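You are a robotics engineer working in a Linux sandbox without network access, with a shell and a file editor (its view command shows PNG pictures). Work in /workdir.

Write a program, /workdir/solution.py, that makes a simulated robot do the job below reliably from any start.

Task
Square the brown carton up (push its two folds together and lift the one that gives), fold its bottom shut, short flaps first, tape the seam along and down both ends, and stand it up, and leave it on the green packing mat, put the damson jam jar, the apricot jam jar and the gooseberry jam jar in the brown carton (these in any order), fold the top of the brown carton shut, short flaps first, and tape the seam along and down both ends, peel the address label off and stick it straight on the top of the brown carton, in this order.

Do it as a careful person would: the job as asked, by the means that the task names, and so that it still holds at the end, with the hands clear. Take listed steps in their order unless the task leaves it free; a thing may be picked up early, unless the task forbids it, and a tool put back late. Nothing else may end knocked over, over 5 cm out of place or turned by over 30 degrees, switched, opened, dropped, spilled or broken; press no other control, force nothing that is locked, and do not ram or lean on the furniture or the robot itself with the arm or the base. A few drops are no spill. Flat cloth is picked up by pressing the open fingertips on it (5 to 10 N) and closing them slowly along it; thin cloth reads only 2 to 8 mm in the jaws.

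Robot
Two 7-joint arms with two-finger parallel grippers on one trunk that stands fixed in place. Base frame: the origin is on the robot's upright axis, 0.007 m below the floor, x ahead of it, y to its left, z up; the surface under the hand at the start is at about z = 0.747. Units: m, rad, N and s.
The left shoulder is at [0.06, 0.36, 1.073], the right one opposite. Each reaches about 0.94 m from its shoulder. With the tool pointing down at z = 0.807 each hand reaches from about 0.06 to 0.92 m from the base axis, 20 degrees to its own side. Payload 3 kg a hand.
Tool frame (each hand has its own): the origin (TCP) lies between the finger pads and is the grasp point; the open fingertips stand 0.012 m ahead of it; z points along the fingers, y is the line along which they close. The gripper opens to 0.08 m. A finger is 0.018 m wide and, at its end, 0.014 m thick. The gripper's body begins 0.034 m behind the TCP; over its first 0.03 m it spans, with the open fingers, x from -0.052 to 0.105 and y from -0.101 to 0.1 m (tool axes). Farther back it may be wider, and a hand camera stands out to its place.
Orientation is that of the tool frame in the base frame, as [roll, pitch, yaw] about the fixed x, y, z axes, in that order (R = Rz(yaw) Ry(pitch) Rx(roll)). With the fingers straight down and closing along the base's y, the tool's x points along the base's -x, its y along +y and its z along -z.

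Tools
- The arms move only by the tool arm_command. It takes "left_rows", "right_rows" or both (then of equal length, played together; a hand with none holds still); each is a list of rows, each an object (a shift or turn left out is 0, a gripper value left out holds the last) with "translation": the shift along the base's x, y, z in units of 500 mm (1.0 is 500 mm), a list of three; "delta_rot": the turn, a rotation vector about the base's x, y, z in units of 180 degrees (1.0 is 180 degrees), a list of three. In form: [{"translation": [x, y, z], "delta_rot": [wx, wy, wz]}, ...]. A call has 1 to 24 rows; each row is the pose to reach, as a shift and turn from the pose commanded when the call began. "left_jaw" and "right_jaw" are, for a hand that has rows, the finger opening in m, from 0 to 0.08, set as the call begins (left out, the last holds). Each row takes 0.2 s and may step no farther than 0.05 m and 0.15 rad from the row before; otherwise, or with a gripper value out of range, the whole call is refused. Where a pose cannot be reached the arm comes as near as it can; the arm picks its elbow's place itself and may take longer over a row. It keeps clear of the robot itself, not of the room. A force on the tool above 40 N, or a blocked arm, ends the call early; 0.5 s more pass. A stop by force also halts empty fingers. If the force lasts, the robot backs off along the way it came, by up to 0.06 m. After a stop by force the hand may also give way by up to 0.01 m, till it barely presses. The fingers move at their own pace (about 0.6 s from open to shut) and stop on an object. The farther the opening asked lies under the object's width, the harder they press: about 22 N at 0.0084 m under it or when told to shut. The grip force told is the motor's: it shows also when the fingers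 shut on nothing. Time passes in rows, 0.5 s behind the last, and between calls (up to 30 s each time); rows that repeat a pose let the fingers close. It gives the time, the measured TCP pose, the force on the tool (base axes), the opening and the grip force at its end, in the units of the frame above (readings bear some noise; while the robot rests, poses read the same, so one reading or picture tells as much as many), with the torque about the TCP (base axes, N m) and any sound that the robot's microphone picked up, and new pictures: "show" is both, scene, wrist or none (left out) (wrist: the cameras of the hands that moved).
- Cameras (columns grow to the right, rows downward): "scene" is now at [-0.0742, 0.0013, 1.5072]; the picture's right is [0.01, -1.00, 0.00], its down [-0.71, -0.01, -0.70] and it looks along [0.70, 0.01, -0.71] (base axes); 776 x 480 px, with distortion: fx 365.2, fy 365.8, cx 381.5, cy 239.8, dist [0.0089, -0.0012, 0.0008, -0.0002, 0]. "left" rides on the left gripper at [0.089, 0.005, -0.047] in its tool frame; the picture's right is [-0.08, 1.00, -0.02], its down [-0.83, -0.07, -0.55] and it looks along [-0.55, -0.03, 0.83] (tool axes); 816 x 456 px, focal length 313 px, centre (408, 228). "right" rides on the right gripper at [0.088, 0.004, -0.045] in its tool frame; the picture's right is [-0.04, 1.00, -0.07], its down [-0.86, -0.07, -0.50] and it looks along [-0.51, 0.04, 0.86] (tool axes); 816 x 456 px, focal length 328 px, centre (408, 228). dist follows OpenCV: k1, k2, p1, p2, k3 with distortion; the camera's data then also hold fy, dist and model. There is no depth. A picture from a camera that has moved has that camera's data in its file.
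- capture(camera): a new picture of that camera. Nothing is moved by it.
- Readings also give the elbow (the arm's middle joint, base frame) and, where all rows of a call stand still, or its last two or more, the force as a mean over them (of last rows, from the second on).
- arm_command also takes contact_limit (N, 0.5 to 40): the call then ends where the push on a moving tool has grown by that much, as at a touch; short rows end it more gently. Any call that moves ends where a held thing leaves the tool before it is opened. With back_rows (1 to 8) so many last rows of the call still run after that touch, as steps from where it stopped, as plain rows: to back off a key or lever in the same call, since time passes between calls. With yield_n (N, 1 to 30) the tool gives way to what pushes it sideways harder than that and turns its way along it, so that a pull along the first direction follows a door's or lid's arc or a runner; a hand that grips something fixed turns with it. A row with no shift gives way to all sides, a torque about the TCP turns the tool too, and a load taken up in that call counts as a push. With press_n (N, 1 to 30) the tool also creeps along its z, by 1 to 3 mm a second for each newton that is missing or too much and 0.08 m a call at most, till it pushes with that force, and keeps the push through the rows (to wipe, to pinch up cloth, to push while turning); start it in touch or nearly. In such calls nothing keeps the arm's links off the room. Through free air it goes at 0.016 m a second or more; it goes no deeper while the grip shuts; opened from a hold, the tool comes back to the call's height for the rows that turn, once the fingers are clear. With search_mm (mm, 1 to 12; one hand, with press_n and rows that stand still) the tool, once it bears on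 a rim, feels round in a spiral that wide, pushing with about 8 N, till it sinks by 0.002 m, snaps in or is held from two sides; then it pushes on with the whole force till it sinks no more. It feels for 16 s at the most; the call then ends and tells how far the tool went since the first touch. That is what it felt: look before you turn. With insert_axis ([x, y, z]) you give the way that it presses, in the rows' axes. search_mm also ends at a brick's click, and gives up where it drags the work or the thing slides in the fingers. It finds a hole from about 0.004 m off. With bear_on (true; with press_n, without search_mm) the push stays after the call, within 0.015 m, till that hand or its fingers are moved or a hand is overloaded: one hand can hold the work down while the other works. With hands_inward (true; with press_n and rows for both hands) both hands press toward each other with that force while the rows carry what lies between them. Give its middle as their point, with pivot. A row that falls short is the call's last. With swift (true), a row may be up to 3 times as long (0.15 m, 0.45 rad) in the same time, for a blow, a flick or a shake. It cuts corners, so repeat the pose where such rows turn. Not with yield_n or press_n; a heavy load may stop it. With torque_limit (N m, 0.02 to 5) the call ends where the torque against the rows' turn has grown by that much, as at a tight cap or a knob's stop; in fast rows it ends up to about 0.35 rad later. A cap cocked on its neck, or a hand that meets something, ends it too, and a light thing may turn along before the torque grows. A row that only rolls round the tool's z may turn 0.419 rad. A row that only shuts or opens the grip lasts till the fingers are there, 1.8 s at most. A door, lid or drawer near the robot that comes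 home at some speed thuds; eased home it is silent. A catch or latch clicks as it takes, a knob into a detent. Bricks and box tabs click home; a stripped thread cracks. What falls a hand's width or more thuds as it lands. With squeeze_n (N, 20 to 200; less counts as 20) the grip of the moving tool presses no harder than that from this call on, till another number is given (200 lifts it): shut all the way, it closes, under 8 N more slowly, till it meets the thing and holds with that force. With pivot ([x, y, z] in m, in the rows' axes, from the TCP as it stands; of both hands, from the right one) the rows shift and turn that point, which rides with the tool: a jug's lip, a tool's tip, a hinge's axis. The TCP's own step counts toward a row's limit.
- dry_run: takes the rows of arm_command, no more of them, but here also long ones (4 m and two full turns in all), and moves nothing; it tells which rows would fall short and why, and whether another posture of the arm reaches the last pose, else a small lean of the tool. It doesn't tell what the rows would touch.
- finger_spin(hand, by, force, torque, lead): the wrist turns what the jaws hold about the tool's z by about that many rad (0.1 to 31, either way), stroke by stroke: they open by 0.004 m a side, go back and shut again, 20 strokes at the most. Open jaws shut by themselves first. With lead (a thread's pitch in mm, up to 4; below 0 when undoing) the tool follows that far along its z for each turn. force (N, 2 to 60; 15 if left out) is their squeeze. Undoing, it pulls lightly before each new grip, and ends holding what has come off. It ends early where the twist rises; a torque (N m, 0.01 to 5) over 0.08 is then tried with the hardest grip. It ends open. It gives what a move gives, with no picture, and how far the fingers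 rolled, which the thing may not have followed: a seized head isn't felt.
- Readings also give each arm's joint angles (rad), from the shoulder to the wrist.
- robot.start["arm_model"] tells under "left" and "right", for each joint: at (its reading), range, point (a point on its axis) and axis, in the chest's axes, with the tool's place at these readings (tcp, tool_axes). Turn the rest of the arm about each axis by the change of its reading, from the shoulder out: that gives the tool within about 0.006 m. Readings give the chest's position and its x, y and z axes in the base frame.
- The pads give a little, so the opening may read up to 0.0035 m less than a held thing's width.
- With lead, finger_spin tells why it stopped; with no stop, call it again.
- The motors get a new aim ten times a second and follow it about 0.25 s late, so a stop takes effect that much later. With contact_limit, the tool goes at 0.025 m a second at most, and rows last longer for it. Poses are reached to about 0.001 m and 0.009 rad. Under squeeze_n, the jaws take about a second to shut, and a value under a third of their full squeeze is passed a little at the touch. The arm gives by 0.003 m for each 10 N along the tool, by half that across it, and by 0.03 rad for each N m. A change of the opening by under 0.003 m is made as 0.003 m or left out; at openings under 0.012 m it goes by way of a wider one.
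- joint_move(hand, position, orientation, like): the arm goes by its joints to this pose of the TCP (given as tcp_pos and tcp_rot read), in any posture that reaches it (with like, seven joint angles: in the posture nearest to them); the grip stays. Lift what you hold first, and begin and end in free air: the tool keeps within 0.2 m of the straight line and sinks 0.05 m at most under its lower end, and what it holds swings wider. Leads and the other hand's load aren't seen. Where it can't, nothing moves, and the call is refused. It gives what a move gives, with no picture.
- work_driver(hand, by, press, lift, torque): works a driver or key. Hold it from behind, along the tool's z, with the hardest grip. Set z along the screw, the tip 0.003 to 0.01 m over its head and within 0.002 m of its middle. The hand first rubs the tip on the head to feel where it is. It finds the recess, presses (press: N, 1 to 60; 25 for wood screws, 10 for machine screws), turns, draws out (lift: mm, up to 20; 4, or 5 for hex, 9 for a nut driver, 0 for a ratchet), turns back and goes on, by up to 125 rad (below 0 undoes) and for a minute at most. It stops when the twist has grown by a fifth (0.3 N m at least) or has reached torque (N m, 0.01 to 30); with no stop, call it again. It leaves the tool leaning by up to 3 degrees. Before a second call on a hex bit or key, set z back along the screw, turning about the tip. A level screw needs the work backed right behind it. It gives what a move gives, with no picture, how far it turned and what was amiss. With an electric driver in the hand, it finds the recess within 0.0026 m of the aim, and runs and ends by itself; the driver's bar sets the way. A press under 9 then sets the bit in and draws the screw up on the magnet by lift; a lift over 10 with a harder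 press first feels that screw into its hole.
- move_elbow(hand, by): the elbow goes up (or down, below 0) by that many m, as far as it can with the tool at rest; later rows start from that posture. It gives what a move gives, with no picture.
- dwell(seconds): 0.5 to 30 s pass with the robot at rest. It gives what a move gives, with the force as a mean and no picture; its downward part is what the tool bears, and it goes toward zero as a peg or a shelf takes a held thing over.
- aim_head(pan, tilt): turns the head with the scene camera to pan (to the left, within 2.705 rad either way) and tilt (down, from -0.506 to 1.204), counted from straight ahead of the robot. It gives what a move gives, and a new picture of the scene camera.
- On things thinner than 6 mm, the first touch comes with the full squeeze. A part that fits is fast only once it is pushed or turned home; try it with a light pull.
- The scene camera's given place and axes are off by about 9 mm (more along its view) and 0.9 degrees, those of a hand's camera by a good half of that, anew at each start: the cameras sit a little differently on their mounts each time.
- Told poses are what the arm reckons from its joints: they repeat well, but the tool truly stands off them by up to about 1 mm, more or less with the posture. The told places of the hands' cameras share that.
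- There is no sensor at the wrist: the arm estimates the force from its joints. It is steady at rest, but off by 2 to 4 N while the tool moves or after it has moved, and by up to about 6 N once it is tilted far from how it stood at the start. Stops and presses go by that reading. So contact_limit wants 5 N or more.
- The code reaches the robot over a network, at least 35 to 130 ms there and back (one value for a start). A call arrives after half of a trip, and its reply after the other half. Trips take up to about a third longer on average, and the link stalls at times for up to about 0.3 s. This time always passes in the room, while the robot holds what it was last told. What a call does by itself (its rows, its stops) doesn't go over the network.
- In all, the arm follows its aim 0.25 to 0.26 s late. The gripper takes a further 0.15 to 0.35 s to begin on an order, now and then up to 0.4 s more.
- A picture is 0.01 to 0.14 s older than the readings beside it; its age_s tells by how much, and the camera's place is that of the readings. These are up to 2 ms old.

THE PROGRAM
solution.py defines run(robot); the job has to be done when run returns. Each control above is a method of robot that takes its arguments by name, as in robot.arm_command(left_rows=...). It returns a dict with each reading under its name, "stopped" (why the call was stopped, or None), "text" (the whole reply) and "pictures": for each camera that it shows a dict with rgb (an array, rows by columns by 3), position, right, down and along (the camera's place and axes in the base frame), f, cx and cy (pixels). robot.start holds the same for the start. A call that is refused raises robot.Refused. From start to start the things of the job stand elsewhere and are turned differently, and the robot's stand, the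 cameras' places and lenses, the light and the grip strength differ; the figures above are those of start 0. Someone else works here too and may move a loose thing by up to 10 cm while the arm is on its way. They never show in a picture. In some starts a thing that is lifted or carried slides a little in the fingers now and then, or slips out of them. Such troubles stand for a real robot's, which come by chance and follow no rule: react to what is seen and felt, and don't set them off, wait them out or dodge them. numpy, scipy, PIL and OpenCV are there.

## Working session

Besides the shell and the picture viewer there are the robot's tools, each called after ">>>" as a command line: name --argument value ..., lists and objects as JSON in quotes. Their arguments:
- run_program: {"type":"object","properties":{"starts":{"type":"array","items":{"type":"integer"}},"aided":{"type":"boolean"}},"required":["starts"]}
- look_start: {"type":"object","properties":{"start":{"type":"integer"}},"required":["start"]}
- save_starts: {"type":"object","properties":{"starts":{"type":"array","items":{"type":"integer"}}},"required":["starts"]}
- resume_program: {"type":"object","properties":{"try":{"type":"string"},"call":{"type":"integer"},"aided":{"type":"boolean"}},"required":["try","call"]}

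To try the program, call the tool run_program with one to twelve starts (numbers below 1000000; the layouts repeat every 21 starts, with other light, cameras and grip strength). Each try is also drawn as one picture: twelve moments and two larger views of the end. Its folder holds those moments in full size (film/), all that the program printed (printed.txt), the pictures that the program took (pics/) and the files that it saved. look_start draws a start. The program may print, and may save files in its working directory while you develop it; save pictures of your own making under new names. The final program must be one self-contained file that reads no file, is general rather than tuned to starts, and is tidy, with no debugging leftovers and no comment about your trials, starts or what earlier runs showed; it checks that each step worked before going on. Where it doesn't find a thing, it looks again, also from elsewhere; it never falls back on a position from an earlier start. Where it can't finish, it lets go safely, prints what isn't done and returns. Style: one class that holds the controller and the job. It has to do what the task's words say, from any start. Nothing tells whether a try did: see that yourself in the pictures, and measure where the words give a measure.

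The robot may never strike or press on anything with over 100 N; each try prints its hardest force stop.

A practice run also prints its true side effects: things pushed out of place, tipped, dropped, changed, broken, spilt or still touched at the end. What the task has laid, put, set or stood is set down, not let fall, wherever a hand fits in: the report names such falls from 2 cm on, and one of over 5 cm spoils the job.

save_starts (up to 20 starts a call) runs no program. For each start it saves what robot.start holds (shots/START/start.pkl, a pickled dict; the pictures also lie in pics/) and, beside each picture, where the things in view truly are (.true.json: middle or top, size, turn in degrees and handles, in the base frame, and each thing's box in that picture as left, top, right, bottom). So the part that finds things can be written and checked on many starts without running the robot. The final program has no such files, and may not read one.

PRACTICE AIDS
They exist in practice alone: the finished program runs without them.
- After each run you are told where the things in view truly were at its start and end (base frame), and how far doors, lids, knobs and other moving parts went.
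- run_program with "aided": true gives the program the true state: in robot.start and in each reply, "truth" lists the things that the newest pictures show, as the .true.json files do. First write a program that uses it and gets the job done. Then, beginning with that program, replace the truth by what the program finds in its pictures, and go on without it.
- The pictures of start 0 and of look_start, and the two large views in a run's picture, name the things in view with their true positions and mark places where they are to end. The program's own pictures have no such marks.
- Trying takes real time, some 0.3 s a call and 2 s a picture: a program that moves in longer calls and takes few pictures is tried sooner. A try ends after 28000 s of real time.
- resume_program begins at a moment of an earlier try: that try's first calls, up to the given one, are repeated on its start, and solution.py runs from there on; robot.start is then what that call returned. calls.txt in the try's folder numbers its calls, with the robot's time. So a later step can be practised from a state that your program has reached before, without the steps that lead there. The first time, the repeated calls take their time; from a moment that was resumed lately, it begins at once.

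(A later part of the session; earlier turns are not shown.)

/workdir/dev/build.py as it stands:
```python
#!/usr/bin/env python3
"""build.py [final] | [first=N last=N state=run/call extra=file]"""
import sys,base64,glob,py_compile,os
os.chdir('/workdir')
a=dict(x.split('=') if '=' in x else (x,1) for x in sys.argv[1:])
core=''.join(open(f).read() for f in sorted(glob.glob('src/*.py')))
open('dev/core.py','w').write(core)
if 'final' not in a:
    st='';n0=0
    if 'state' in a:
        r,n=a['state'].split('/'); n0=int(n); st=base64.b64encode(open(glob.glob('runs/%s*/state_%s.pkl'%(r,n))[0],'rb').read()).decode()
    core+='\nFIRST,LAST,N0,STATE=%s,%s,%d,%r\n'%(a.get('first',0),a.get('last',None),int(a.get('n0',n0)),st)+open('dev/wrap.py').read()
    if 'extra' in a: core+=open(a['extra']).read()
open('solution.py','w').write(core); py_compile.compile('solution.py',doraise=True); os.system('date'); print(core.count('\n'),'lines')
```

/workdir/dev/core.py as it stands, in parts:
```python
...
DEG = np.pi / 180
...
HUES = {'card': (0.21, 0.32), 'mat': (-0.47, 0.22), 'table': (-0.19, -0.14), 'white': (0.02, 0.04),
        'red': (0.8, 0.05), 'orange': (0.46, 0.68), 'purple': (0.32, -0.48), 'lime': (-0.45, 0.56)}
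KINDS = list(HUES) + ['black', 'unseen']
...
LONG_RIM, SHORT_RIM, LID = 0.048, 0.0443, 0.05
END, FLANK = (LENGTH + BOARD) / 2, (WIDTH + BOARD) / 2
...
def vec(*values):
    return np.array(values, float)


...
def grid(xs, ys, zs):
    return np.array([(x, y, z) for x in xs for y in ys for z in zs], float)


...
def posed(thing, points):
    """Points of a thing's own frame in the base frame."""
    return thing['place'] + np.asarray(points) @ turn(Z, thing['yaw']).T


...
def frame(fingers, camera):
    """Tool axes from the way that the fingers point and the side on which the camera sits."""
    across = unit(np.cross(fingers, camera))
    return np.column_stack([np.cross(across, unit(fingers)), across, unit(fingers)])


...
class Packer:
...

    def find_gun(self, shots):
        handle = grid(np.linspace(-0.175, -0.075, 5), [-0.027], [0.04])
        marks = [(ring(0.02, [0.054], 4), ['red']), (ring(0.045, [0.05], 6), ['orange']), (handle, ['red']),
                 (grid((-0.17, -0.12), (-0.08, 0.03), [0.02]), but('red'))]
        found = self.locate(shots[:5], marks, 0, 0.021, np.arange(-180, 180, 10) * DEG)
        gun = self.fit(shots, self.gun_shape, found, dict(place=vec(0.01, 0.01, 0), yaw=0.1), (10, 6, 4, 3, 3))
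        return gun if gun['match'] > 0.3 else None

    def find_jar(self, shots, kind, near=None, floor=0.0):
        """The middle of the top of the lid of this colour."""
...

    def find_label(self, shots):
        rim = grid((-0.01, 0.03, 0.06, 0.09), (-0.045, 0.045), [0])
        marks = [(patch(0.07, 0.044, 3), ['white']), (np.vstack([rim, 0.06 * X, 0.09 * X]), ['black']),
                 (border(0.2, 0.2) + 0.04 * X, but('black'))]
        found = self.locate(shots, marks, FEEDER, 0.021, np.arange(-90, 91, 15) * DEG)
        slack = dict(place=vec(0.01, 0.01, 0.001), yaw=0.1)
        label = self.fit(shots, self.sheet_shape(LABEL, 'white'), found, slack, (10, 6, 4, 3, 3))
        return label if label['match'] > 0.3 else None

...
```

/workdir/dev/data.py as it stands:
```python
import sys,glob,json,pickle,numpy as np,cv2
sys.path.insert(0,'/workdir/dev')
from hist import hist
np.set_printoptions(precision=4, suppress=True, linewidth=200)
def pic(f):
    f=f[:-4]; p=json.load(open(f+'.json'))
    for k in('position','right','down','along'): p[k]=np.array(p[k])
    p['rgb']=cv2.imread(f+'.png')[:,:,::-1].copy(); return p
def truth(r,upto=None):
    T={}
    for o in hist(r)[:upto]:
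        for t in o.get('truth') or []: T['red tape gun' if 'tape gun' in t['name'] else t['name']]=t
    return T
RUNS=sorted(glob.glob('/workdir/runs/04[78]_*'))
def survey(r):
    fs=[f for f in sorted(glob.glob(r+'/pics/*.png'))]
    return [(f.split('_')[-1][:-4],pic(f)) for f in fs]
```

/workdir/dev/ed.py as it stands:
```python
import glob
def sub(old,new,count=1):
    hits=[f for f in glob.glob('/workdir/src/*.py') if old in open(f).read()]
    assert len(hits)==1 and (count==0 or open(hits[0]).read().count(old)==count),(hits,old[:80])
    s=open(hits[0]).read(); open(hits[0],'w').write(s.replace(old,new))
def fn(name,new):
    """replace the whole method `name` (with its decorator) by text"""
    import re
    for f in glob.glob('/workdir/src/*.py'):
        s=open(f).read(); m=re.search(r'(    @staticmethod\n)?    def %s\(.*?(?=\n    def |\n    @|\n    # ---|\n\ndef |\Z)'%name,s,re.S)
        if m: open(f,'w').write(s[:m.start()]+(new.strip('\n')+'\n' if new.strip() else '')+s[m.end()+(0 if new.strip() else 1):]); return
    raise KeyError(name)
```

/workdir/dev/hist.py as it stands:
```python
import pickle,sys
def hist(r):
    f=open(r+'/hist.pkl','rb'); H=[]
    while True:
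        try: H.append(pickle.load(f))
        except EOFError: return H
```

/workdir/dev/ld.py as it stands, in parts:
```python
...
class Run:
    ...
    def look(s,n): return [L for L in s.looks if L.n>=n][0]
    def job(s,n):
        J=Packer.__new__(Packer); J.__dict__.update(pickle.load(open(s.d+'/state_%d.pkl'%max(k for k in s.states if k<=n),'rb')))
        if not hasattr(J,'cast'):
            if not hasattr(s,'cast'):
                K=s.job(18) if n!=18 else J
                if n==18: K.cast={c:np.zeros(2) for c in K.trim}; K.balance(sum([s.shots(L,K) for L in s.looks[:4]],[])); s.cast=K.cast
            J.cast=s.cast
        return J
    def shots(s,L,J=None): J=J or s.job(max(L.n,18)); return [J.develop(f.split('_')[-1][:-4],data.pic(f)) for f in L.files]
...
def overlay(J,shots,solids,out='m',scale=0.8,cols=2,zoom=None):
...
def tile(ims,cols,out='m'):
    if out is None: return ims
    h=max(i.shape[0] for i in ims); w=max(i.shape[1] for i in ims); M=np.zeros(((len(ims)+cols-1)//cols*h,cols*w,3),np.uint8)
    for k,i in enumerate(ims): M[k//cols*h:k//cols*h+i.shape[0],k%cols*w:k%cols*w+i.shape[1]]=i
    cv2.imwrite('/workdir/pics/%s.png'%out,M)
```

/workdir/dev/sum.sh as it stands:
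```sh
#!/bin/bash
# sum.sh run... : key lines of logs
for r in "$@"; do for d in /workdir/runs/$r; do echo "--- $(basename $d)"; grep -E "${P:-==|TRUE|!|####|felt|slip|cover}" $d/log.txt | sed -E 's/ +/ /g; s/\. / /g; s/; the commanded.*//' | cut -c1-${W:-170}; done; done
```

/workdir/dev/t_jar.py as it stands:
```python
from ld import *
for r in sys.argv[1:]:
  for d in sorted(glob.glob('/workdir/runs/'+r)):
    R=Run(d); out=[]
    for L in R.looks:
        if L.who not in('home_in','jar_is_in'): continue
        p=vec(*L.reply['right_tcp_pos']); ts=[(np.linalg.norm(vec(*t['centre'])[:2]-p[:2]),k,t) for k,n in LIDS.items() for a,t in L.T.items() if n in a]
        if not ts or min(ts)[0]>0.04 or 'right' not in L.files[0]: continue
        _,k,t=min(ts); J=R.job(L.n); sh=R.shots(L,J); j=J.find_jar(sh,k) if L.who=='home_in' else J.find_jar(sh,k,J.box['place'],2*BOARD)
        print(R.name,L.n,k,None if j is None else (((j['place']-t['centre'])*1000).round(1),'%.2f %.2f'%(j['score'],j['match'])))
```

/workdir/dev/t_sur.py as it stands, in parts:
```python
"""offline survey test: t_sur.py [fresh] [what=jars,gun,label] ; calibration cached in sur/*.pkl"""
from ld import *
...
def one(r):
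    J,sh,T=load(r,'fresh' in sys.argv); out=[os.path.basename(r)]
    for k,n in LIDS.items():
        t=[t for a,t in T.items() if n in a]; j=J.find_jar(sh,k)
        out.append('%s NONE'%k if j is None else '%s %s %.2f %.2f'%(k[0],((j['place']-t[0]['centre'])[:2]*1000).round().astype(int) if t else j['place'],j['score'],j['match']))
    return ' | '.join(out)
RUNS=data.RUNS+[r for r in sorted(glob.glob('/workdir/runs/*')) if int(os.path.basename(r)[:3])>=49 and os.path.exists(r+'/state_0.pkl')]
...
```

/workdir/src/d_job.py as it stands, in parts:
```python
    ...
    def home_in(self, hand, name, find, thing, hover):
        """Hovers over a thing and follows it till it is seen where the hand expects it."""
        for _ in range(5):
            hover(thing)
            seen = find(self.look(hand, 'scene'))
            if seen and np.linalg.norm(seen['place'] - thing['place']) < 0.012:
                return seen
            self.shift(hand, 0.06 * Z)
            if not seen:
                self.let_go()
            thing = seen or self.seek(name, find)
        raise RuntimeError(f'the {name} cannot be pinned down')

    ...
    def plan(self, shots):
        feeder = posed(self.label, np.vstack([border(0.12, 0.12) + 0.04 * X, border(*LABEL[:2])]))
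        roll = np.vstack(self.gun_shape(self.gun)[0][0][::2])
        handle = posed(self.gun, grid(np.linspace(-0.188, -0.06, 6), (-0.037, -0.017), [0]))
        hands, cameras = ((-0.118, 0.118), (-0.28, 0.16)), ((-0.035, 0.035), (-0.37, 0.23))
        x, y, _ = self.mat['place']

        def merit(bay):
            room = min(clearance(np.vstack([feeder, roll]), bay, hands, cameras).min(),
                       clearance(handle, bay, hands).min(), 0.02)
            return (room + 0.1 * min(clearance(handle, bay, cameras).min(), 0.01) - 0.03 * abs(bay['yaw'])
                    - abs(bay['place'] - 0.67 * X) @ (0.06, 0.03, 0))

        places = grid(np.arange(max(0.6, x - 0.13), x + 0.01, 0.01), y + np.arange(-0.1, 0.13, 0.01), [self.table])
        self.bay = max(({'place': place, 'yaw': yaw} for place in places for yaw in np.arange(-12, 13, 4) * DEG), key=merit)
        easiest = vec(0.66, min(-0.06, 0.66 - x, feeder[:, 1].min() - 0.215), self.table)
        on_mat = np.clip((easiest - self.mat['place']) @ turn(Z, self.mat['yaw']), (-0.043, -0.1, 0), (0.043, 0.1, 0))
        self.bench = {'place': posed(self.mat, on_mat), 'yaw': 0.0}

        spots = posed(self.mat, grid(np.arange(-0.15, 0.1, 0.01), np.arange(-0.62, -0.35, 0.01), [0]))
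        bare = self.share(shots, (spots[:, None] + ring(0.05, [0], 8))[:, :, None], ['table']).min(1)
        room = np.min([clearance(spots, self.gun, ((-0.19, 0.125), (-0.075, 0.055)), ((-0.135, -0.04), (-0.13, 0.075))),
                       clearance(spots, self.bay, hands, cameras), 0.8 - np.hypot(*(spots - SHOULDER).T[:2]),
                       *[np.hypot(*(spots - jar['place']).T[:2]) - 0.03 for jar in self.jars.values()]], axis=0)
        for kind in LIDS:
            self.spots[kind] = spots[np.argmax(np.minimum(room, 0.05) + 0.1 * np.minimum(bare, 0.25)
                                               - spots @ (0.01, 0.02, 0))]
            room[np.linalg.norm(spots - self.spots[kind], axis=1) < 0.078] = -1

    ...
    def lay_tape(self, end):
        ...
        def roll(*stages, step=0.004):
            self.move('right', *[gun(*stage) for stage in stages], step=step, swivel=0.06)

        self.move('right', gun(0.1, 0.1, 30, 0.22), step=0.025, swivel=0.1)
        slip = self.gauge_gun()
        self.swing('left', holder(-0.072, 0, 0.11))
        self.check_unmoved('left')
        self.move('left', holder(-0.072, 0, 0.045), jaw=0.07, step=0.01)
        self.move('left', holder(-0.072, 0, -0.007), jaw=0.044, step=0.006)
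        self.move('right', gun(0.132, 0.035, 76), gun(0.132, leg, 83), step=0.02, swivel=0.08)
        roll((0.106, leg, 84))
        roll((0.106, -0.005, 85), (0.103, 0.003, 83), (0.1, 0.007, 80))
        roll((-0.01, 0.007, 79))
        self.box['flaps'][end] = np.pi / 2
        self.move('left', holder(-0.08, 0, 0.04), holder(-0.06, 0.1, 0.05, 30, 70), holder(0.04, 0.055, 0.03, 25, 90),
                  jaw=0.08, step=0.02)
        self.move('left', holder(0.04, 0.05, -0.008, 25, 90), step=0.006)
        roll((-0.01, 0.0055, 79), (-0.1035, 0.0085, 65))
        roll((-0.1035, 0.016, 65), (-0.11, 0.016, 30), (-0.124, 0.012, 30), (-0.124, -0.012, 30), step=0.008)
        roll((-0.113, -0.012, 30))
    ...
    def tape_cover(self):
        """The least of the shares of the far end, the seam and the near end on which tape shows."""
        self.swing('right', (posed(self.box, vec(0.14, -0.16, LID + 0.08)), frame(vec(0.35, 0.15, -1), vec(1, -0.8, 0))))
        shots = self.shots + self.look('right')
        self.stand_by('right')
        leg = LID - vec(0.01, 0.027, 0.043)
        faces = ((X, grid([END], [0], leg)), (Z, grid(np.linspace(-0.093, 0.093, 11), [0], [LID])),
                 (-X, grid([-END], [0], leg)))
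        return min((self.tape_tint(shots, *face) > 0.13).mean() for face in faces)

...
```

View /workdir/pics/m.png

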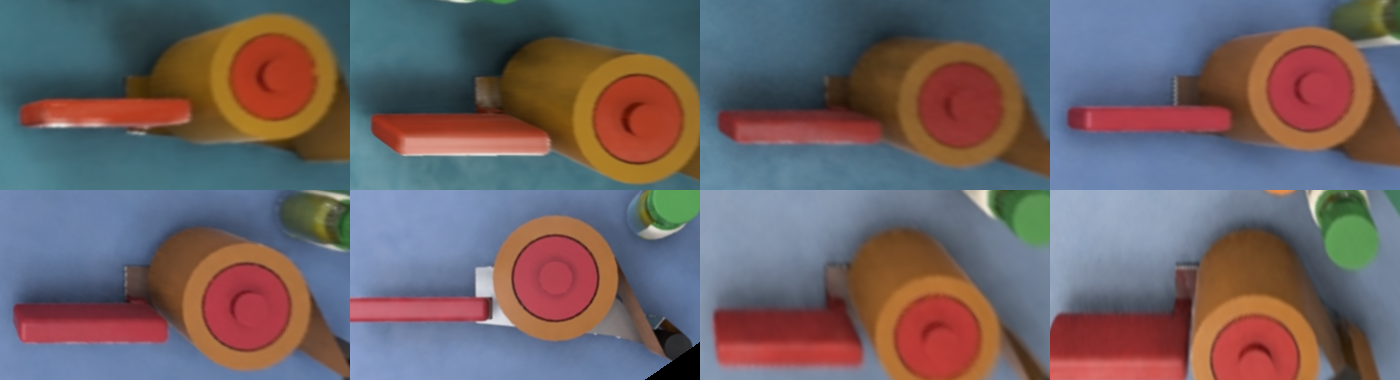

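```bash
cd /workdir/dev && export OMP_NUM_THREADS=1 OPENBLAS_NUM_THREADS=1 && python - <<'E'
from ed import *
sub("'orange': (0.46, 0.68)","'orange': (0.46, 0.46)")
sub("roll((0.106, leg, 84))","roll((0.108, leg, 90))")
sub("roll((0.106, -0.005, 85), (0.103, 0.003, 83), (0.1, 0.007, 80))","roll((0.108, -0.005, 90), (0.104, 0.003, 86), (0.1, 0.007, 80), step=0.003)")
sub("vec(0.14, -0.16, LID + 0.08)), frame(vec(0.35, 0.15, -1)","vec(0.15, -0.15, LID + 0.08)), frame(vec(0.35, 0.35, -1)")
sub("*face) > 0.13)","*face) > 0.17)")
sub("seen = find(self.look(hand, 'scene'))","seen = find(self.look(hand, 'scene'), near=thing['place'])")
sub("def find_gun(self, shots):","def find_gun(self, shots, near=None):")
sub("np.arange(-180, 180, 10) * DEG)","np.arange(-180, 180, 10) * DEG, near)")
sub("def find_label(self, shots):","def find_label(self, shots, near=None):")
sub("np.arange(-90, 91, 15) * DEG)","np.arange(-90, 91, 15) * DEG, near)")
sub("np.arange(-0.62, -0.35, 0.01)","np.arange(-0.615, -0.35, 0.01)")
s=open('t_sur.py').read()
s=s.replace("    return ' | '.join(out)","""    g=J.find_gun(sh); t=[t for a,t in T.items() if 'gun' in a][0]
    out.append('gun NONE' if g is None else 'gun %s %.0f %.2f %.2f'%(((posed(g,vec(-0.0366,-0.0098,0))-t['centre'])[:2]*1000).round().astype(int),g['yaw']/DEG-t['yaw'],g['score'],g['match']))
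    out.append('box %.2f mat %.2f'%(J.box['match'],J.mat['match']))
    return ' | '.join(out)""")
open('t_sur.py','w').write(s)
s=open('t_jar.py').read()
s=s.replace("J.find_jar(sh,k) if","J.find_jar(sh,k,p) if")
open('t_jar.py','w').write(s)
E
python t_sur.py fresh; python t_jar.py '050*' '051*'
```

```text
047_start42 | p [0 0] 0.46 0.80 | o [-1  1] 0.57 0.74 | l [0 0] 0.53 0.68 | gun [-1  0] 0 0.52 0.68 | box 0.89 mat 0.61
047_start43 | p [ 0 -1] 0.61 0.72 | o [0 0] 0.70 0.90 | l [-3  0] 0.42 0.55 | gun [-1 -2] -1 0.91 0.70 | box 0.86 mat 0.46
047_start44 | p [ 0 -1] 0.76 0.69 | o [0 0] 0.54 0.76 | l [-2  0] 0.49 0.75 | gun [ 0 -1] 0 0.50 0.72 | box 0.70 mat 0.65
047_start45 | p [-1 -1] 0.75 0.70 | o [ 0 -1] 0.45 0.79 | l [ 1 -1] 0.55 0.73 | gun [ 1 -1] 0 0.41 0.67 | box 0.83 mat 0.66
047_start46 | p [0 0] 0.70 0.73 | o [0 1] 0.47 0.61 | l [0 0] 0.52 0.70 | gun [0 1] 0 0.42 0.63 | box 0.87 mat 0.81
047_start47 | p [-1  0] 0.56 0.66 | o [-1 -1] 0.53 0.73 | l [0 0] 0.69 0.69 | gun [0 0] -1 0.61 0.70 | box 0.89 mat 0.63
047_start48 | p [ 1 -1] 0.54 0.75 | o [0 0] 0.64 0.74 | l [ 0 -1] 0.43 0.62 | gun [-1  0] 0 0.47 0.68 | box 0.88 mat 0.55
050_start0 23 orange (array([ 1. ,  0.4, 29.2]), '0.83 0.77')
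050_start0 36 purple (array([ 1.2,  0.5, 29.3]), '0.79 0.69')
050_start0 50 lime (array([ 1.2, -0.5, 29.2]), '0.79 0.84')
050_start14 59 purple (array([-0.3,  1. , 30.6]), '0.76 0.72')
050_start14 72 lime (array([-0.4,  0.3, 27.7]), '0.37 0.62')
050_start20 23 purple (array([-2.9, -0.6, 32. ]), '0.76 0.84')
050_start20 36 orange (array([-2.9, -0.6, 32.7]), '0.70 0.63')
050_start20 49 lime (array([-2.9, -0.4, 32.8]), '0.75 0.72')
050_start8 23 orange (array([-3.5, -0.4, 33.7]), '0.76 0.79')
050_start8 36 lime (array([-3.3,  0. , 33.7]), '0.65 0.85')
050_start8 49 purple (array([ 2.4,  0.1, 33.4]), '0.58 0.85')
051_start0 342 purple (array([ 0.5, -0.9, 28.9]), '0.68 0.68')
051_start0 357 purple (array([ 0.1, -1. , 30.7]), '0.86 0.73')
051_start0 369 orange (array([ 0.4,  0.4, 29.5]), '0.68 0.70')
051_start0 381 orange (array([-0.4,  1.1, 30.3]), '0.51 0.55')
051_start0 393 orange (array([-0.3,  0.8, 30.1]), '0.58 0.58')multiprocessing.pool.RemoteTraceback: 
"""
Traceback (most recent call last):
  File "/workdir/dev/t_sur.py", line 26, in one
    g=J.find_gun(sh); t=[t for a,t in T.items() if 'gun' in a][0]
                        ~~~~~~~~~~~~~~~~~~~~~~~~~~~~~~~~~~~~~~^^^
IndexError: list index out of range
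"""

The above exception was the direct cause of the following exception:

Traceback (most recent call last):
  File "/workdir/dev/t_sur.py", line 34, in <module>
    for o in p.imap(one,RUNS): print(o,flush=True)
             ~~~~~~^^^^^^^^^^
IndexError: list index out of range
```

```bash
cd /workdir/dev && export OMP_NUM_THREADS=1 OPENBLAS_NUM_THREADS=1 && sed -i "s/t=\[t for a,t in T.items() if 'gun' in a\]\[0\]/t=([t for a,t in T.items() if 'gun' in a]+[dict(centre=0*Z,yaw=0)])[0]/" t_sur.py && python t_sur.py fresh | tail -n +8 | cut -d'|' -f1,3,5,6; python build.py
```

```text
047_start49 | o [0 0] 0.64 0.73 | gun [ 887 -352] 57 0.39 0.50 | box 0.79 mat 0.61
047_start50 | o [-2  0] 0.73 0.66 | gun [-2  0] -0 0.58 0.70 | box 0.90 mat 0.53
047_start51 | o [-1 -1] 0.65 0.78 | gun [-1 -1] -0 0.55 0.65 | box 0.80 mat 0.64
047_start52 | o [ 0 -1] 0.65 0.75 | gun [-1 -1] 0 0.70 0.82 | box 0.83 mat 0.60
048_start53 | o [0 0] 0.59 0.77 | gun [0 1] -1 0.50 0.67 | box 0.88 mat 0.56
048_start54 | o [-1  0] 0.53 0.62 | gun [ 814 -527] 0 0.49 0.68 | box 0.70 mat 0.67
048_start55 | o [0 0] 0.73 0.79 | gun [ 851 -417] 62 0.63 0.71 | box 0.79 mat 0.51
048_start56 | o [1 2] 0.48 0.62 | gun [-1  0] -1 0.42 0.65 | box 0.76 mat 0.57
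048_start57 | o [0 0] 0.50 0.73 | gun [0 0] -0 0.50 0.67 | box 0.84 mat 0.48
048_start58 | o [ 0 -1] 0.48 0.70 | gun [1 0] 0 0.57 0.73 | box 0.85 mat 0.80
048_start59 | o [0 2] 0.55 0.76 | gun [ 851 -494] -62 0.75 0.69 | box 0.87 mat 0.74
048_start60 | o [1 0] 0.67 0.78 | gun [ 1 -1] 1 0.75 0.77 | box 0.85 mat 0.74
048_start61 | o [-1  0] 0.55 0.73 | gun [0 0] -0 0.43 0.66 | box 0.92 mat 0.88
048_start62 | o [1 0] 0.50 0.72 | gun [ 1 -1] -0 0.49 0.68 | box 0.84 mat 0.61
049_start0 | o [-1  1] 0.60 0.78 | gun [-1 -1] 0 0.83 0.78 | box 0.88 mat 0.60
049_start20 | o [ 0 -1] 0.60 0.77 | gun [ 0 -1] -0 0.89 0.70 | box 0.88 mat 0.67
049_start8 | o [-1  0] 0.64 0.63 | gun [-1  1] -0 0.27 0.69 | box 0.89 mat 0.60
050_start0 | o [-1  1] 0.58 0.76 | gun [-1 -1] 0 0.83 0.77 | box 0.89 mat 0.60
050_start14 | o [2 1] 0.38 0.50 | gun [ 859 -360] 3 0.45 0.65 | box 0.66 mat 0.57
050_start20 | o [ 0 -1] 0.60 0.78 | gun [ 0 -1] -0 0.89 0.70 | box 0.88 mat 0.66
050_start8 | o [-1  0] 0.67 0.66 | gun [-1  0] 0 0.30 0.69 | box 0.89 mat 0.59
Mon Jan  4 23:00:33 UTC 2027
1399 lines
```

>>> run_program --starts '[0,14,20,5]' --aided true

```text
start 0: the program ran to its end; ended at 635 s after 347 calls; force stops 0; side effects: none; picture: runs/052_start0/film.png
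truly, at the start (base frame, m): brown carton middle [0.743, -0.018, 0.749], turned -99.0 degrees; green packing mat top [0.713, -0.044, 0.747], turned -95.0 degrees; damson jam jar middle [0.518, -0.104, 0.779], turned 65.0 degrees; brown carton inside top [0.701, -0.011, 0.82], turned -99.0 degrees; apricot jam jar middle [0.553, -0.331, 0.779], turned 151.0 degrees; gooseberry jam jar middle [0.771, -0.297, 0.779], turned -94.0 degrees; address label middle [0.778, 0.288, 0.822], turned -85.0 degrees; brown carton right bottom flap middle [0.636, -0.173, 0.751], turned to -0.0 degrees (shut 90.0, open 0.0); brown carton back bottom flap middle [0.637, -0.142, 0.757], turned to 0.0 degrees (shut 90.0, open 0.0); brown carton right wall middle [0.715, -0.186, 0.751], turned to 2.0 degrees (shut 90.0, open 0.0); brown carton back wall middle [0.72, -0.156, 0.757], turned to 178.0 degrees (shut 90.0, open 0.0); brown carton left bottom flap middle [0.669, 0.025, 0.755], turned to 0.0 degrees (shut 90.0, open 0.0); label feeder middle [0.818, 0.292, 0.784], turned -85.0 degrees; brown carton front bottom flap middle [0.66, -0.004, 0.749], turned to 0.0 degrees (shut 90.0, open 0.0); brown carton left wall middle [0.748, 0.012, 0.755], turned to 2.0 degrees (shut 90.0, open 0.0); brown carton back top flap middle [0.803, -0.17, 0.757], turned to 0.0 degrees (shut 90.0, open 0.0)
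truly, at the end (base frame, m): brown carton middle [0.674, 0.009, 0.866], turned -178.0 degrees; damson jam jar middle [0.52, -0.645, 0.779], turned 65.0 degrees; brown carton inside top [0.677, -0.063, 0.908], turned -178.0 degrees; apricot jam jar middle [0.6, -0.652, 0.779], turned 151.0 degrees; gooseberry jam jar middle [0.68, -0.659, 0.779], turned -94.0 degrees; address label middle [0.778, 0.288, 0.822], turned -85.0 degrees; brown carton front bottom flap middle [0.676, -0.027, 0.914], turned to 90.4 degrees (shut 90.0, open 0.0); brown carton back bottom flap middle [0.676, -0.099, 0.914], turned to 90.4 degrees (shut 90.0, open 0.0); brown carton back wall middle [0.677, -0.135, 0.866], turned to 91.1 degrees (shut 90.0, open 0.0); brown carton right bottom flap middle [0.61, -0.066, 0.909], turned to 91.4 degrees (shut 90.0, open 0.0); brown carton left bottom flap middle [0.742, -0.06, 0.909], turned to 92.1 degrees (shut 90.0, open 0.0); brown carton right wall middle [0.574, -0.067, 0.866], turned to 88.9 degrees (shut 90.0, open 0.0); brown carton left wall middle [0.777, -0.06, 0.866], turned to 88.9 degrees (shut 90.0, open 0.0); brown carton front top flap middle [0.674, 0.009, 0.782], turned to -1.0 degrees (shut 90.0, open 0.0); brown carton back top flap middle [0.677, -0.134, 0.782], turned to 1.8 degrees (shut 90.0, open 0.0); label feeder middle [0.818, 0.292, 0.784], turned -85.0 degrees
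truly, parts that move: brown carton right bottom flap turns from 90 (shut) to 0 (open) degrees: -0 at the start, -0 to 151.3 on the way, 91.4 at the end; brown carton back bottom flap turns from 90 (shut) to 0 (open) degrees: 0 at the start, -0.4 to 90.4 on the way, 90.4 at the end; brown carton right wall turns from 90 (shut) to 0 (open) degrees: 2 at the start, 2 to 135 on the way, 88.9 at the end; brown carton back wall turns from 90 (shut) to 0 (open) degrees: 178 at the start, 45 to 178 on the way, 91.1 at the end; brown carton left bottom flap turns from 90 (shut) to 0 (open) degrees: 0 at the start, 0 to 151.1 on the way, 92.1 at the end; brown carton front bottom flap turns from 90 (shut) to 0 (open) degrees: 0 at the start, 0 to 90.5 on the way, 90.4 at the end; brown carton left wall turns from 90 (shut) to 0 (open) degrees: 2 at the start, 2 to 135 on the way, 88.9 at the end; brown carton back top flap turns from 90 (shut) to 0 (open) degrees: 0 at the start, -0.6 to 3 on the way, 1.8 at the end
Not done (the tape does not hold): tape its bottom, stand it on the mat, put the jars in, fold its top shut, tape its top, stick the label on

start 14: the program ran to its end; ended at 851 s after 550 calls; force stops 0; side effects: none; picture: runs/052_start14/film.png
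truly, at the start (base frame, m): green packing mat top [0.742, 0.028, 0.747], turned -84.0 degrees; damson jam jar middle [0.662, -0.191, 0.779], turned -125.0 degrees; brown carton inside top [0.743, 0.186, 0.821], turned -172.0 degrees; apricot jam jar middle [0.66, -0.336, 0.779], turned 88.0 degrees; gooseberry jam jar middle [0.853, -0.18, 0.779], turned -105.0 degrees; address label middle [0.648, 0.315, 0.822], turned -78.0 degrees; label feeder middle [0.687, 0.324, 0.785], turned -78.0 degrees; brown carton back bottom flap middle [0.598, 0.207, 0.758], turned to 0.0 degrees (shut 90.0, open 0.0); brown carton right bottom flap middle [0.569, 0.199, 0.751], turned to -0.0 degrees (shut 90.0, open 0.0); brown carton back wall middle [0.61, 0.125, 0.758], turned to 178.0 degrees (shut 90.0, open 0.0); brown carton right wall middle [0.58, 0.12, 0.751], turned to 2.0 degrees (shut 90.0, open 0.0); brown carton front bottom flap middle [0.737, 0.227, 0.749], turned to 0.0 degrees (shut 90.0, open 0.0); brown carton left bottom flap middle [0.767, 0.228, 0.755], turned to 0.0 degrees (shut 90.0, open 0.0); brown carton back top flap middle [0.622, 0.042, 0.758], turned to 0.0 degrees (shut 90.0, open 0.0); brown carton right top flap middle [0.592, 0.041, 0.751], turned to -0.0 degrees (shut 90.0, open 0.0); brown carton left wall middle [0.778, 0.149, 0.755], turned to 2.0 degrees (shut 90.0, open 0.0)
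truly, at the end (base frame, m): brown carton middle [0.709, -0.004, 0.797], turned 0.0 degrees; green packing mat top [0.742, 0.028, 0.747], turned -84.0 degrees; damson jam jar middle [0.656, -0.599, 0.779], turned -120.0 degrees; brown carton inside top [0.708, -0.076, 0.755], turned 0.0 degrees; apricot jam jar middle [0.736, -0.59, 0.779], turned 88.0 degrees; gooseberry jam jar middle [0.649, -0.518, 0.779], turned -105.0 degrees; address label middle [0.648, 0.315, 0.822], turned -78.0 degrees; brown carton back top flap middle [0.708, -0.179, 0.863], turned to -59.9 degrees (shut 90.0, open 0.0); brown carton left top flap middle [0.576, -0.076, 0.859], turned to -60.1 degrees (shut 90.0, open 0.0); brown carton back wall middle [0.709, -0.148, 0.797], turned to 90.2 degrees (shut 90.0, open 0.0); brown carton right top flap middle [0.811, -0.076, 0.877], turned to -0.2 degrees (shut 90.0, open 0.0); brown carton front top flap middle [0.709, 0.026, 0.864], turned to -58.3 degrees (shut 90.0, open 0.0); label feeder middle [0.687, 0.324, 0.785], turned -78.0 degrees; brown carton left wall middle [0.607, -0.076, 0.797], turned to 89.8 degrees (shut 90.0, open 0.0); brown carton back bottom flap middle [0.709, -0.112, 0.749], turned to 90.2 degrees (shut 90.0, open 0.0); brown carton left bottom flap middle [0.642, -0.076, 0.753], turned to 89.9 degrees (shut 90.0, open 0.0)
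truly, parts that move: brown carton back bottom flap turns from 90 (shut) to 0 (open) degrees: 0 at the start, -0.5 to 90.5 on the way, 90.2 at the end; brown carton right bottom flap turns from 90 (shut) to 0 (open) degrees: -0 at the start, -0 to 154.3 on the way, 90.6 at the end; brown carton back wall turns from 90 (shut) to 0 (open) degrees: 178 at the start, 45 to 178 on the way, 90.2 at the end; brown carton right wall turns from 90 (shut) to 0 (open) degrees: 2 at the start, 2 to 135 on the way, 89.8 at the end; brown carton front bottom flap turns from 90 (shut) to 0 (open) degrees: 0 at the start, 0 to 90.5 on the way, 90.3 at the end; brown carton left bottom flap turns from 90 (shut) to 0 (open) degrees: 0 at the start, 0 to 147.8 on the way, 89.9 at the end; brown carton back top flap turns from 90 (shut) to 0 (open) degrees: 0 at the start, -103.9 to 4.2 on the way, -59.9 at the end; brown carton right top flap turns from 90 (shut) to 0 (open) degrees: -0 at the start, -0.5 to 0.5 on the way, -0.2 at the end
Not done (the damson jar cannot be pinned down): put the jars in, fold its top shut, tape its top, stick the label on

start 20: the program ran to its end; ended at 628 s after 346 calls; force stops 0; side effects: none; picture: runs/052_start20/film.png
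truly, at the start (base frame, m): brown carton middle [0.687, 0.124, 0.747], turned -71.0 degrees; green packing mat top [0.731, 0.043, 0.746], turned -94.0 degrees; damson jam jar middle [0.584, -0.192, 0.776], turned -86.0 degrees; brown carton inside top [0.647, 0.111, 0.819], turned -71.0 degrees; apricot jam jar middle [0.726, -0.194, 0.776], turned 155.0 degrees; gooseberry jam jar middle [0.811, -0.208, 0.776], turned -66.0 degrees; address label middle [0.729, 0.313, 0.821], turned -81.0 degrees; brown carton left bottom flap middle [0.601, 0.127, 0.754], turned to 0.0 degrees (shut 90.0, open 0.0); brown carton front bottom flap middle [0.607, 0.097, 0.747], turned to 0.0 degrees (shut 90.0, open 0.0); red tape gun middle [0.701, -0.342, 0.775], turned -32.0 degrees; brown carton back bottom flap middle [0.652, -0.035, 0.756], turned to 0.0 degrees (shut 90.0, open 0.0); brown carton left wall middle [0.677, 0.153, 0.754], turned to 2.0 degrees (shut 90.0, open 0.0); brown carton back wall middle [0.732, -0.008, 0.756], turned to 178.0 degrees (shut 90.0, open 0.0); brown carton left top flap middle [0.753, 0.178, 0.754], turned to 0.0 degrees (shut 90.0, open 0.0); brown carton front top flap middle [0.766, 0.151, 0.747], turned to 0.0 degrees (shut 90.0, open 0.0); label feeder middle [0.768, 0.319, 0.783], turned -81.0 degrees
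truly, at the end (base frame, m): brown carton middle [0.674, 0.014, 0.865], turned -178.0 degrees; green packing mat top [0.731, 0.043, 0.746], turned -94.0 degrees; damson jam jar middle [0.545, -0.561, 0.776], turned -86.0 degrees; brown carton inside top [0.677, -0.058, 0.907], turned -178.0 degrees; apricot jam jar middle [0.624, -0.567, 0.776], turned 151.0 degrees; gooseberry jam jar middle [0.705, -0.571, 0.776], turned -70.0 degrees; address label middle [0.729, 0.313, 0.821], turned -81.0 degrees; brown carton front bottom flap middle [0.676, -0.022, 0.912], turned to 90.5 degrees (shut 90.0, open 0.0); brown carton back bottom flap middle [0.677, -0.094, 0.912], turned to 90.5 degrees (shut 90.0, open 0.0); brown carton back wall middle [0.678, -0.13, 0.865], turned to 90.5 degrees (shut 90.0, open 0.0); brown carton right bottom flap middle [0.61, -0.06, 0.907], turned to 93.1 degrees (shut 90.0, open 0.0); brown carton left bottom flap middle [0.742, -0.056, 0.907], turned to 93.1 degrees (shut 90.0, open 0.0); red tape gun middle [0.701, -0.344, 0.775], turned -33.0 degrees; brown carton right wall middle [0.574, -0.061, 0.865], turned to 89.5 degrees (shut 90.0, open 0.0); brown carton left wall middle [0.778, -0.055, 0.865], turned to 89.5 degrees (shut 90.0, open 0.0); label feeder middle [0.768, 0.319, 0.783], turned -81.0 degrees
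truly, parts that move: brown carton left bottom flap turns from 90 (shut) to 0 (open) degrees: 0 at the start, 0 to 149.2 on the way, 93.1 at the end; brown carton front bottom flap turns from 90 (shut) to 0 (open) degrees: 0 at the start, -0.8 to 90.6 on the way, 90.5 at the end; brown carton back bottom flap turns from 90 (shut) to 0 (open) degrees: 0 at the start, -0.7 to 90.5 on the way, 90.5 at the end; brown carton left wall turns from 90 (shut) to 0 (open) degrees: 2 at the start, 2 to 135 on the way, 89.5 at the end; brown carton back wall turns from 90 (shut) to 0 (open) degrees: 178 at the start, 45 to 178 on the way, 90.5 at the end; brown carton left top flap turns from 90 (shut) to 0 (open) degrees: 0 at the start, 0 to 0 on the way, 0 at the end; brown carton front top flap turns from 90 (shut) to 0 (open) degrees: 0 at the start, -1.5 to 2.9 on the way, -0.6 at the end; brown carton right bottom flap turns from 90 (shut) to 0 (open) degrees: -0 at the start, -0 to 154.1 on the way, 93.1 at the end
Not done (the tape does not hold): tape its bottom, stand it on the mat, put the jars in, fold its top shut, tape its top, stick the label on

start 5: the program ran to its end; ended at 747 s after 470 calls; force stops 0; side effects: none; picture: runs/052_start5/film.png
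truly, at the start (base frame, m): brown carton middle [0.703, 0.12, 0.738], turned -73.0 degrees; green packing mat top [0.723, 0.076, 0.736], turned -90.0 degrees; damson jam jar middle [0.545, -0.048, 0.769], turned 165.0 degrees; brown carton inside top [0.663, 0.108, 0.81], turned -73.0 degrees; apricot jam jar middle [0.559, -0.144, 0.769], turned -129.0 degrees; gooseberry jam jar middle [0.832, -0.142, 0.769], turned 106.0 degrees; address label middle [0.706, 0.353, 0.811], turned -94.0 degrees; red tape gun middle [0.74, -0.27, 0.765], turned 26.0 degrees; brown carton back bottom flap middle [0.663, -0.038, 0.747], turned to 0.0 degrees (shut 90.0, open 0.0); brown carton back wall middle [0.744, -0.014, 0.747], turned to 178.0 degrees (shut 90.0, open 0.0); brown carton back top flap middle [0.824, 0.01, 0.747], turned to 0.0 degrees (shut 90.0, open 0.0); label feeder middle [0.746, 0.351, 0.774], turned -94.0 degrees; brown carton front bottom flap middle [0.623, 0.096, 0.738], turned to 0.0 degrees (shut 90.0, open 0.0); brown carton left bottom flap middle [0.618, 0.126, 0.744], turned to 0.0 degrees (shut 90.0, open 0.0); brown carton left wall middle [0.694, 0.149, 0.744], turned to 2.0 degrees (shut 90.0, open 0.0); brown carton front top flap middle [0.783, 0.144, 0.738], turned to 0.0 degrees (shut 90.0, open 0.0)
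truly, at the end (base frame, m): brown carton middle [0.667, 0.043, 0.786], turned 3.0 degrees; green packing mat top [0.723, 0.076, 0.736], turned -90.0 degrees; damson jam jar middle [0.609, -0.012, 0.776], turned -173.0 degrees; apricot jam jar middle [0.671, -0.051, 0.772], turned -110.0 degrees; gooseberry jam jar middle [0.575, -0.46, 0.769], turned 106.0 degrees; address label middle [0.706, 0.353, 0.811], turned -94.0 degrees; brown carton right top flap middle [0.77, -0.024, 0.866], turned to -0.1 degrees (shut 90.0, open 0.0); brown carton back top flap middle [0.671, -0.131, 0.852], turned to -59.9 degrees (shut 90.0, open 0.0); brown carton front top flap middle [0.665, 0.074, 0.852], turned to -60.1 degrees (shut 90.0, open 0.0); brown carton left top flap middle [0.535, -0.034, 0.848], turned to -61.2 degrees (shut 90.0, open 0.0); brown carton back wall middle [0.669, -0.1, 0.786], turned to 88.6 degrees (shut 90.0, open 0.0); brown carton right wall middle [0.77, -0.024, 0.786], turned to 91.4 degrees (shut 90.0, open 0.0); brown carton left wall middle [0.566, -0.033, 0.786], turned to 91.4 degrees (shut 90.0, open 0.0); brown carton back bottom flap middle [0.668, -0.065, 0.738], turned to 90.2 degrees (shut 90.0, open 0.0); brown carton right bottom flap middle [0.734, -0.025, 0.742], turned to 89.9 degrees (shut 90.0, open 0.0); brown carton left bottom flap middle [0.602, -0.032, 0.742], turned to 89.9 degrees (shut 90.0, open 0.0)
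truly, parts that move: brown carton back bottom flap turns from 90 (shut) to 0 (open) degrees: 0 at the start, -0.1 to 90.4 on the way, 90.2 at the end; brown carton back wall turns from 90 (shut) to 0 (open) degrees: 178 at the start, 45 to 178 on the way, 88.6 at the end; brown carton back top flap turns from 90 (shut) to 0 (open) degrees: 0 at the start, -103.5 to 1.5 on the way, -59.9 at the end; brown carton front bottom flap turns from 90 (shut) to 0 (open) degrees: 0 at the start, 0 to 90.4 on the way, 90.2 at the end; brown carton left bottom flap turns from 90 (shut) to 0 (open) degrees: 0 at the start, 0 to 150.3 on the way, 89.9 at the end; brown carton left wall turns from 90 (shut) to 0 (open) degrees: 2 at the start, 2 to 135 on the way, 91.4 at the end; brown carton front top flap turns from 90 (shut) to 0 (open) degrees: 0 at the start, -104.2 to 3.4 on the way, -60.1 at the end; brown carton right bottom flap turns from 90 (shut) to 0 (open) degrees: -0 at the start, -0 to 151 on the way, 89.9 at the end
Not done (the apricot jar cannot be pinned down): put the jars in, fold its top shut, tape its top, stick the label on
```

```bash
cd /workdir; P='cover|!!|####|homed' W=150 dev/sum.sh '052_*' | grep -v "cover \[0.[4-9][0-9]* 0.[4-9]"; for s in 0 14 20 5; do grep -E "roll<" runs/052_start$s/log.txt | head -3 | sed -E 's/ +/ /g'; done
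```

```text
--- 052_start0
0 #### STEP 0 make room
 homed apricot jar [ 0.554 -0.331 0.808] 0.0 0.74 [([0.553, -0.331, 0.779], 151.0)]
 homed damson jar [ 0.52 -0.103 0.808] 0.0 0.89 [([0.518, -0.104, 0.779], 65.0)]
 homed gooseberry jar [ 0.771 -0.297 0.808] 0.0 0.78 [([0.771, -0.297, 0.779], -94.0)]
86 #### STEP 1 square the carton up
120 #### STEP 2 fold its bottom shut
187 #### STEP 3 tape its bottom
 homed tape gun [ 0.864 -0.439 0.747] -12.6 0.60 [([0.828, -0.441, 0.776], -13.0)]
236 t408 swing<tape_cover:249 R[ 0.829 -0.207 0.996] F[1 0 0] w0.0800 
 cover [0.27 0.01 0 ]
 homed tape gun [ 0.866 -0.44 0.747] -12.6 0.59 [([0.83, -0.442, 0.776], -13.0)]
288 t517 swing<tape_cover:249 R[ 0.83 -0.209 0.996] F[0 0 0] w0.0800 
 cover [ 0.28 -0 0.01]
 homed tape gun [ 0.866 -0.44 0.747] -12.5 0.58 [([0.83, -0.442, 0.776], -13.0)]
340 t628 swing<tape_cover:249 R[ 0.831 -0.207 0.996] F[2 0 1] w0.0800 
 cover [0.27 0.01 0 ]
#### FAILED Traceback (most recent call last):
 self.require(cover > 0.6, 'the tape does not hold')
347 #### END t635 cpu 29
--- 052_start14
0 #### STEP 0 make room
 homed apricot jar [ 0.66 -0.335 0.81 ] 0.0 0.59 [([0.66, -0.336, 0.779], 88.0)]
 homed damson jar [ 0.662 -0.19 0.81 ] 0.0 0.74 [([0.662, -0.191, 0.779], -125.0)]
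 homed gooseberry jar [ 0.853 -0.18 0.807] 0.0 0.71 [([0.853, -0.18, 0.779], -105.0)]
80 !! SNAG out of reach
112 #### STEP 1 square the carton up
147 #### STEP 2 fold its bottom shut
214 #### STEP 3 tape its bottom
 homed tape gun [ 0.894 -0.349 0.748] 2.4 0.54 [([0.857, -0.361, 0.776], 3.0)]
263 t434 swing<tape_cover:249 R[ 0.862 -0.206 0.997] F[-3 -1 0] w0.0800 
 cover [0.7 0.1 0 ]
 homed tape gun [ 0.891 -0.349 0.748] 2.8 0.54 [([0.854, -0.361, 0.776], 3.0)]
315 t543 swing<tape_cover:249 R[ 0.862 -0.208 0.997] F[-2 -1 -1] w0.0800 
318 #### STEP 4 stand it on the mat
371 #### STEP 5 put the jars in
#### FAILED ~~~~~~^^^^
550 #### END t851 cpu 50
--- 052_start20
0 #### STEP 0 make room
 homed damson jar [ 0.582 -0.192 0.808] 0.0 0.88 [([0.584, -0.192, 0.776], -86.0)]
 homed apricot jar [ 0.724 -0.194 0.808] 0.0 0.72 [([0.726, -0.194, 0.776], 155.0)]
 homed gooseberry jar [ 0.808 -0.208 0.809] 0.0 0.73 [([0.811, -0.208, 0.776], -66.0)]
84 #### STEP 1 square the carton up
119 #### STEP 2 fold its bottom shut
186 #### STEP 3 tape its bottom
 homed tape gun [ 0.735 -0.352 0.746] -32.4 0.52 [([0.701, -0.342, 0.775], -32.0)]
235 t405 swing<tape_cover:249 R[ 0.83 -0.203 0.996] F[ 1 -2 3] w0.0799 
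 cover [ 0.32 0.04 -0.02]
 homed tape gun [ 0.735 -0.354 0.746] -32.7 0.53 [([0.701, -0.343, 0.775], -33.0)]
287 t514 swing<tape_cover:249 R[ 0.83 -0.203 0.995] F[ 1 -1 2] w0.0799 
 cover [ 0.31 -0 0.02]
 homed tape gun [ 0.735 -0.354 0.746] -33.0 0.52 [([0.701, -0.344, 0.775], -33.0)]
339 t621 swing<tape_cover:249 R[ 0.831 -0.204 0.995] F[ 0 -1 2] w0.0799 
 cover [0.32 0.01 0.01]
#### FAILED Traceback (most recent call last):
 self.require(cover > 0.6, 'the tape does not hold')
346 #### END t628 cpu 30
--- 052_start5
0 #### STEP 0 make room
 homed apricot jar [ 0.592 -0.181 0.8 ] 0.0 0.86 [([0.594, -0.181, 0.769], -129.0)]
 homed damson jar [ 0.544 -0.049 0.8 ] 0.0 0.82 [([0.545, -0.048, 0.769], 165.0)]
 homed gooseberry jar [ 0.832 -0.143 0.8 ] 0.0 0.80 [([0.832, -0.142, 0.769], 106.0)]
91 #### STEP 1 square the carton up
127 #### STEP 2 fold its bottom shut
194 #### STEP 3 tape its bottom
 homed tape gun [ 0.766 -0.246 0.736] 25.5 0.62 [([0.74, -0.27, 0.765], 26.0)]
243 t424 swing<tape_cover:249 R[ 0.828 -0.176 0.986] F[-1 1 -2] w0.0801 
 cover [1.04 1.02 1.03]
246 #### STEP 4 stand it on the mat
283 #### STEP 5 put the jars in
 homed damson jar [ 0.575 -0.538 0.799] 0.0 0.44 [([0.577, -0.539, 0.769], 165.0)]
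 homed apricot jar [ 0.654 -0.537 0.799] 0.0 0.36 [([0.658, -0.539, 0.769], -129.0)]
#### FAILED ~~~~~~^^^^
470 #### END t747 cpu 46
209 t339 roll<lay_tape:1068 R[ 0.818 -0.057 1.035] F[ 4 0 -4] w0.0220 
210 t345 roll<lay_tape:1068 R[ 0.806 -0.058 1.098] F[ 1 2 -2] w0.0220 ! heard: rip 
211 t347 roll<lay_tape:1068 R[ 0.778 -0.058 1.107] F[1 0 2] w0.0220 
236 t368 roll<lay_tape:1068 R[ 0.819 -0.071 1.035] F[-1 -1 -4] w0.0220 
237 t373 roll<lay_tape:1068 R[ 0.806 -0.07 1.099] F[-1 0 0] w0.0220 ! heard: rip, rip, rip 
238 t376 roll<lay_tape:1068 R[ 0.779 -0.071 1.105] F[-2 -1 -1] w0.0220 
208 t336 roll<lay_tape:1068 R[ 0.82 -0.052 1.034] F[ 2 1 -3] w0.0220 
209 t341 roll<lay_tape:1068 R[ 0.808 -0.053 1.097] F[ 2 3 -2] w0.0220 ! heard: rip 
210 t344 roll<lay_tape:1068 R[ 0.78 -0.053 1.105] F[ 2 1 -1] w0.0220 
216 t355 roll<lay_tape:1068 R[ 0.819 -0.019 1.024] F[ 4 3 -5] w0.0219 
217 t360 roll<lay_tape:1068 R[ 0.807 -0.019 1.087] F[ 5 3 -2] w0.0222 ! heard: rip, rip, rip 
218 t363 roll<lay_tape:1068 R[ 0.779 -0.02 1.095] F[ 4 3 -1] w0.0222 
```

```bash
cd /workdir/dev && python - <<'E'
from ld import *
ims=[]
for r in ('052_start0','052_start14','052_start20','052_start5'):
    R=Run(r); L=[L for L in R.looks if L.who=='tape_cover'][0]; J=R.job(L.n); sh=R.shots(L,J)
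    ims+=overlay(J,sh,[posed(J.box,grid([END],(-0.024,0.024),(LID,LID-0.06)))],out=None,scale=0.8)
tile(ims,2)
E
```

```text
(no output)
```

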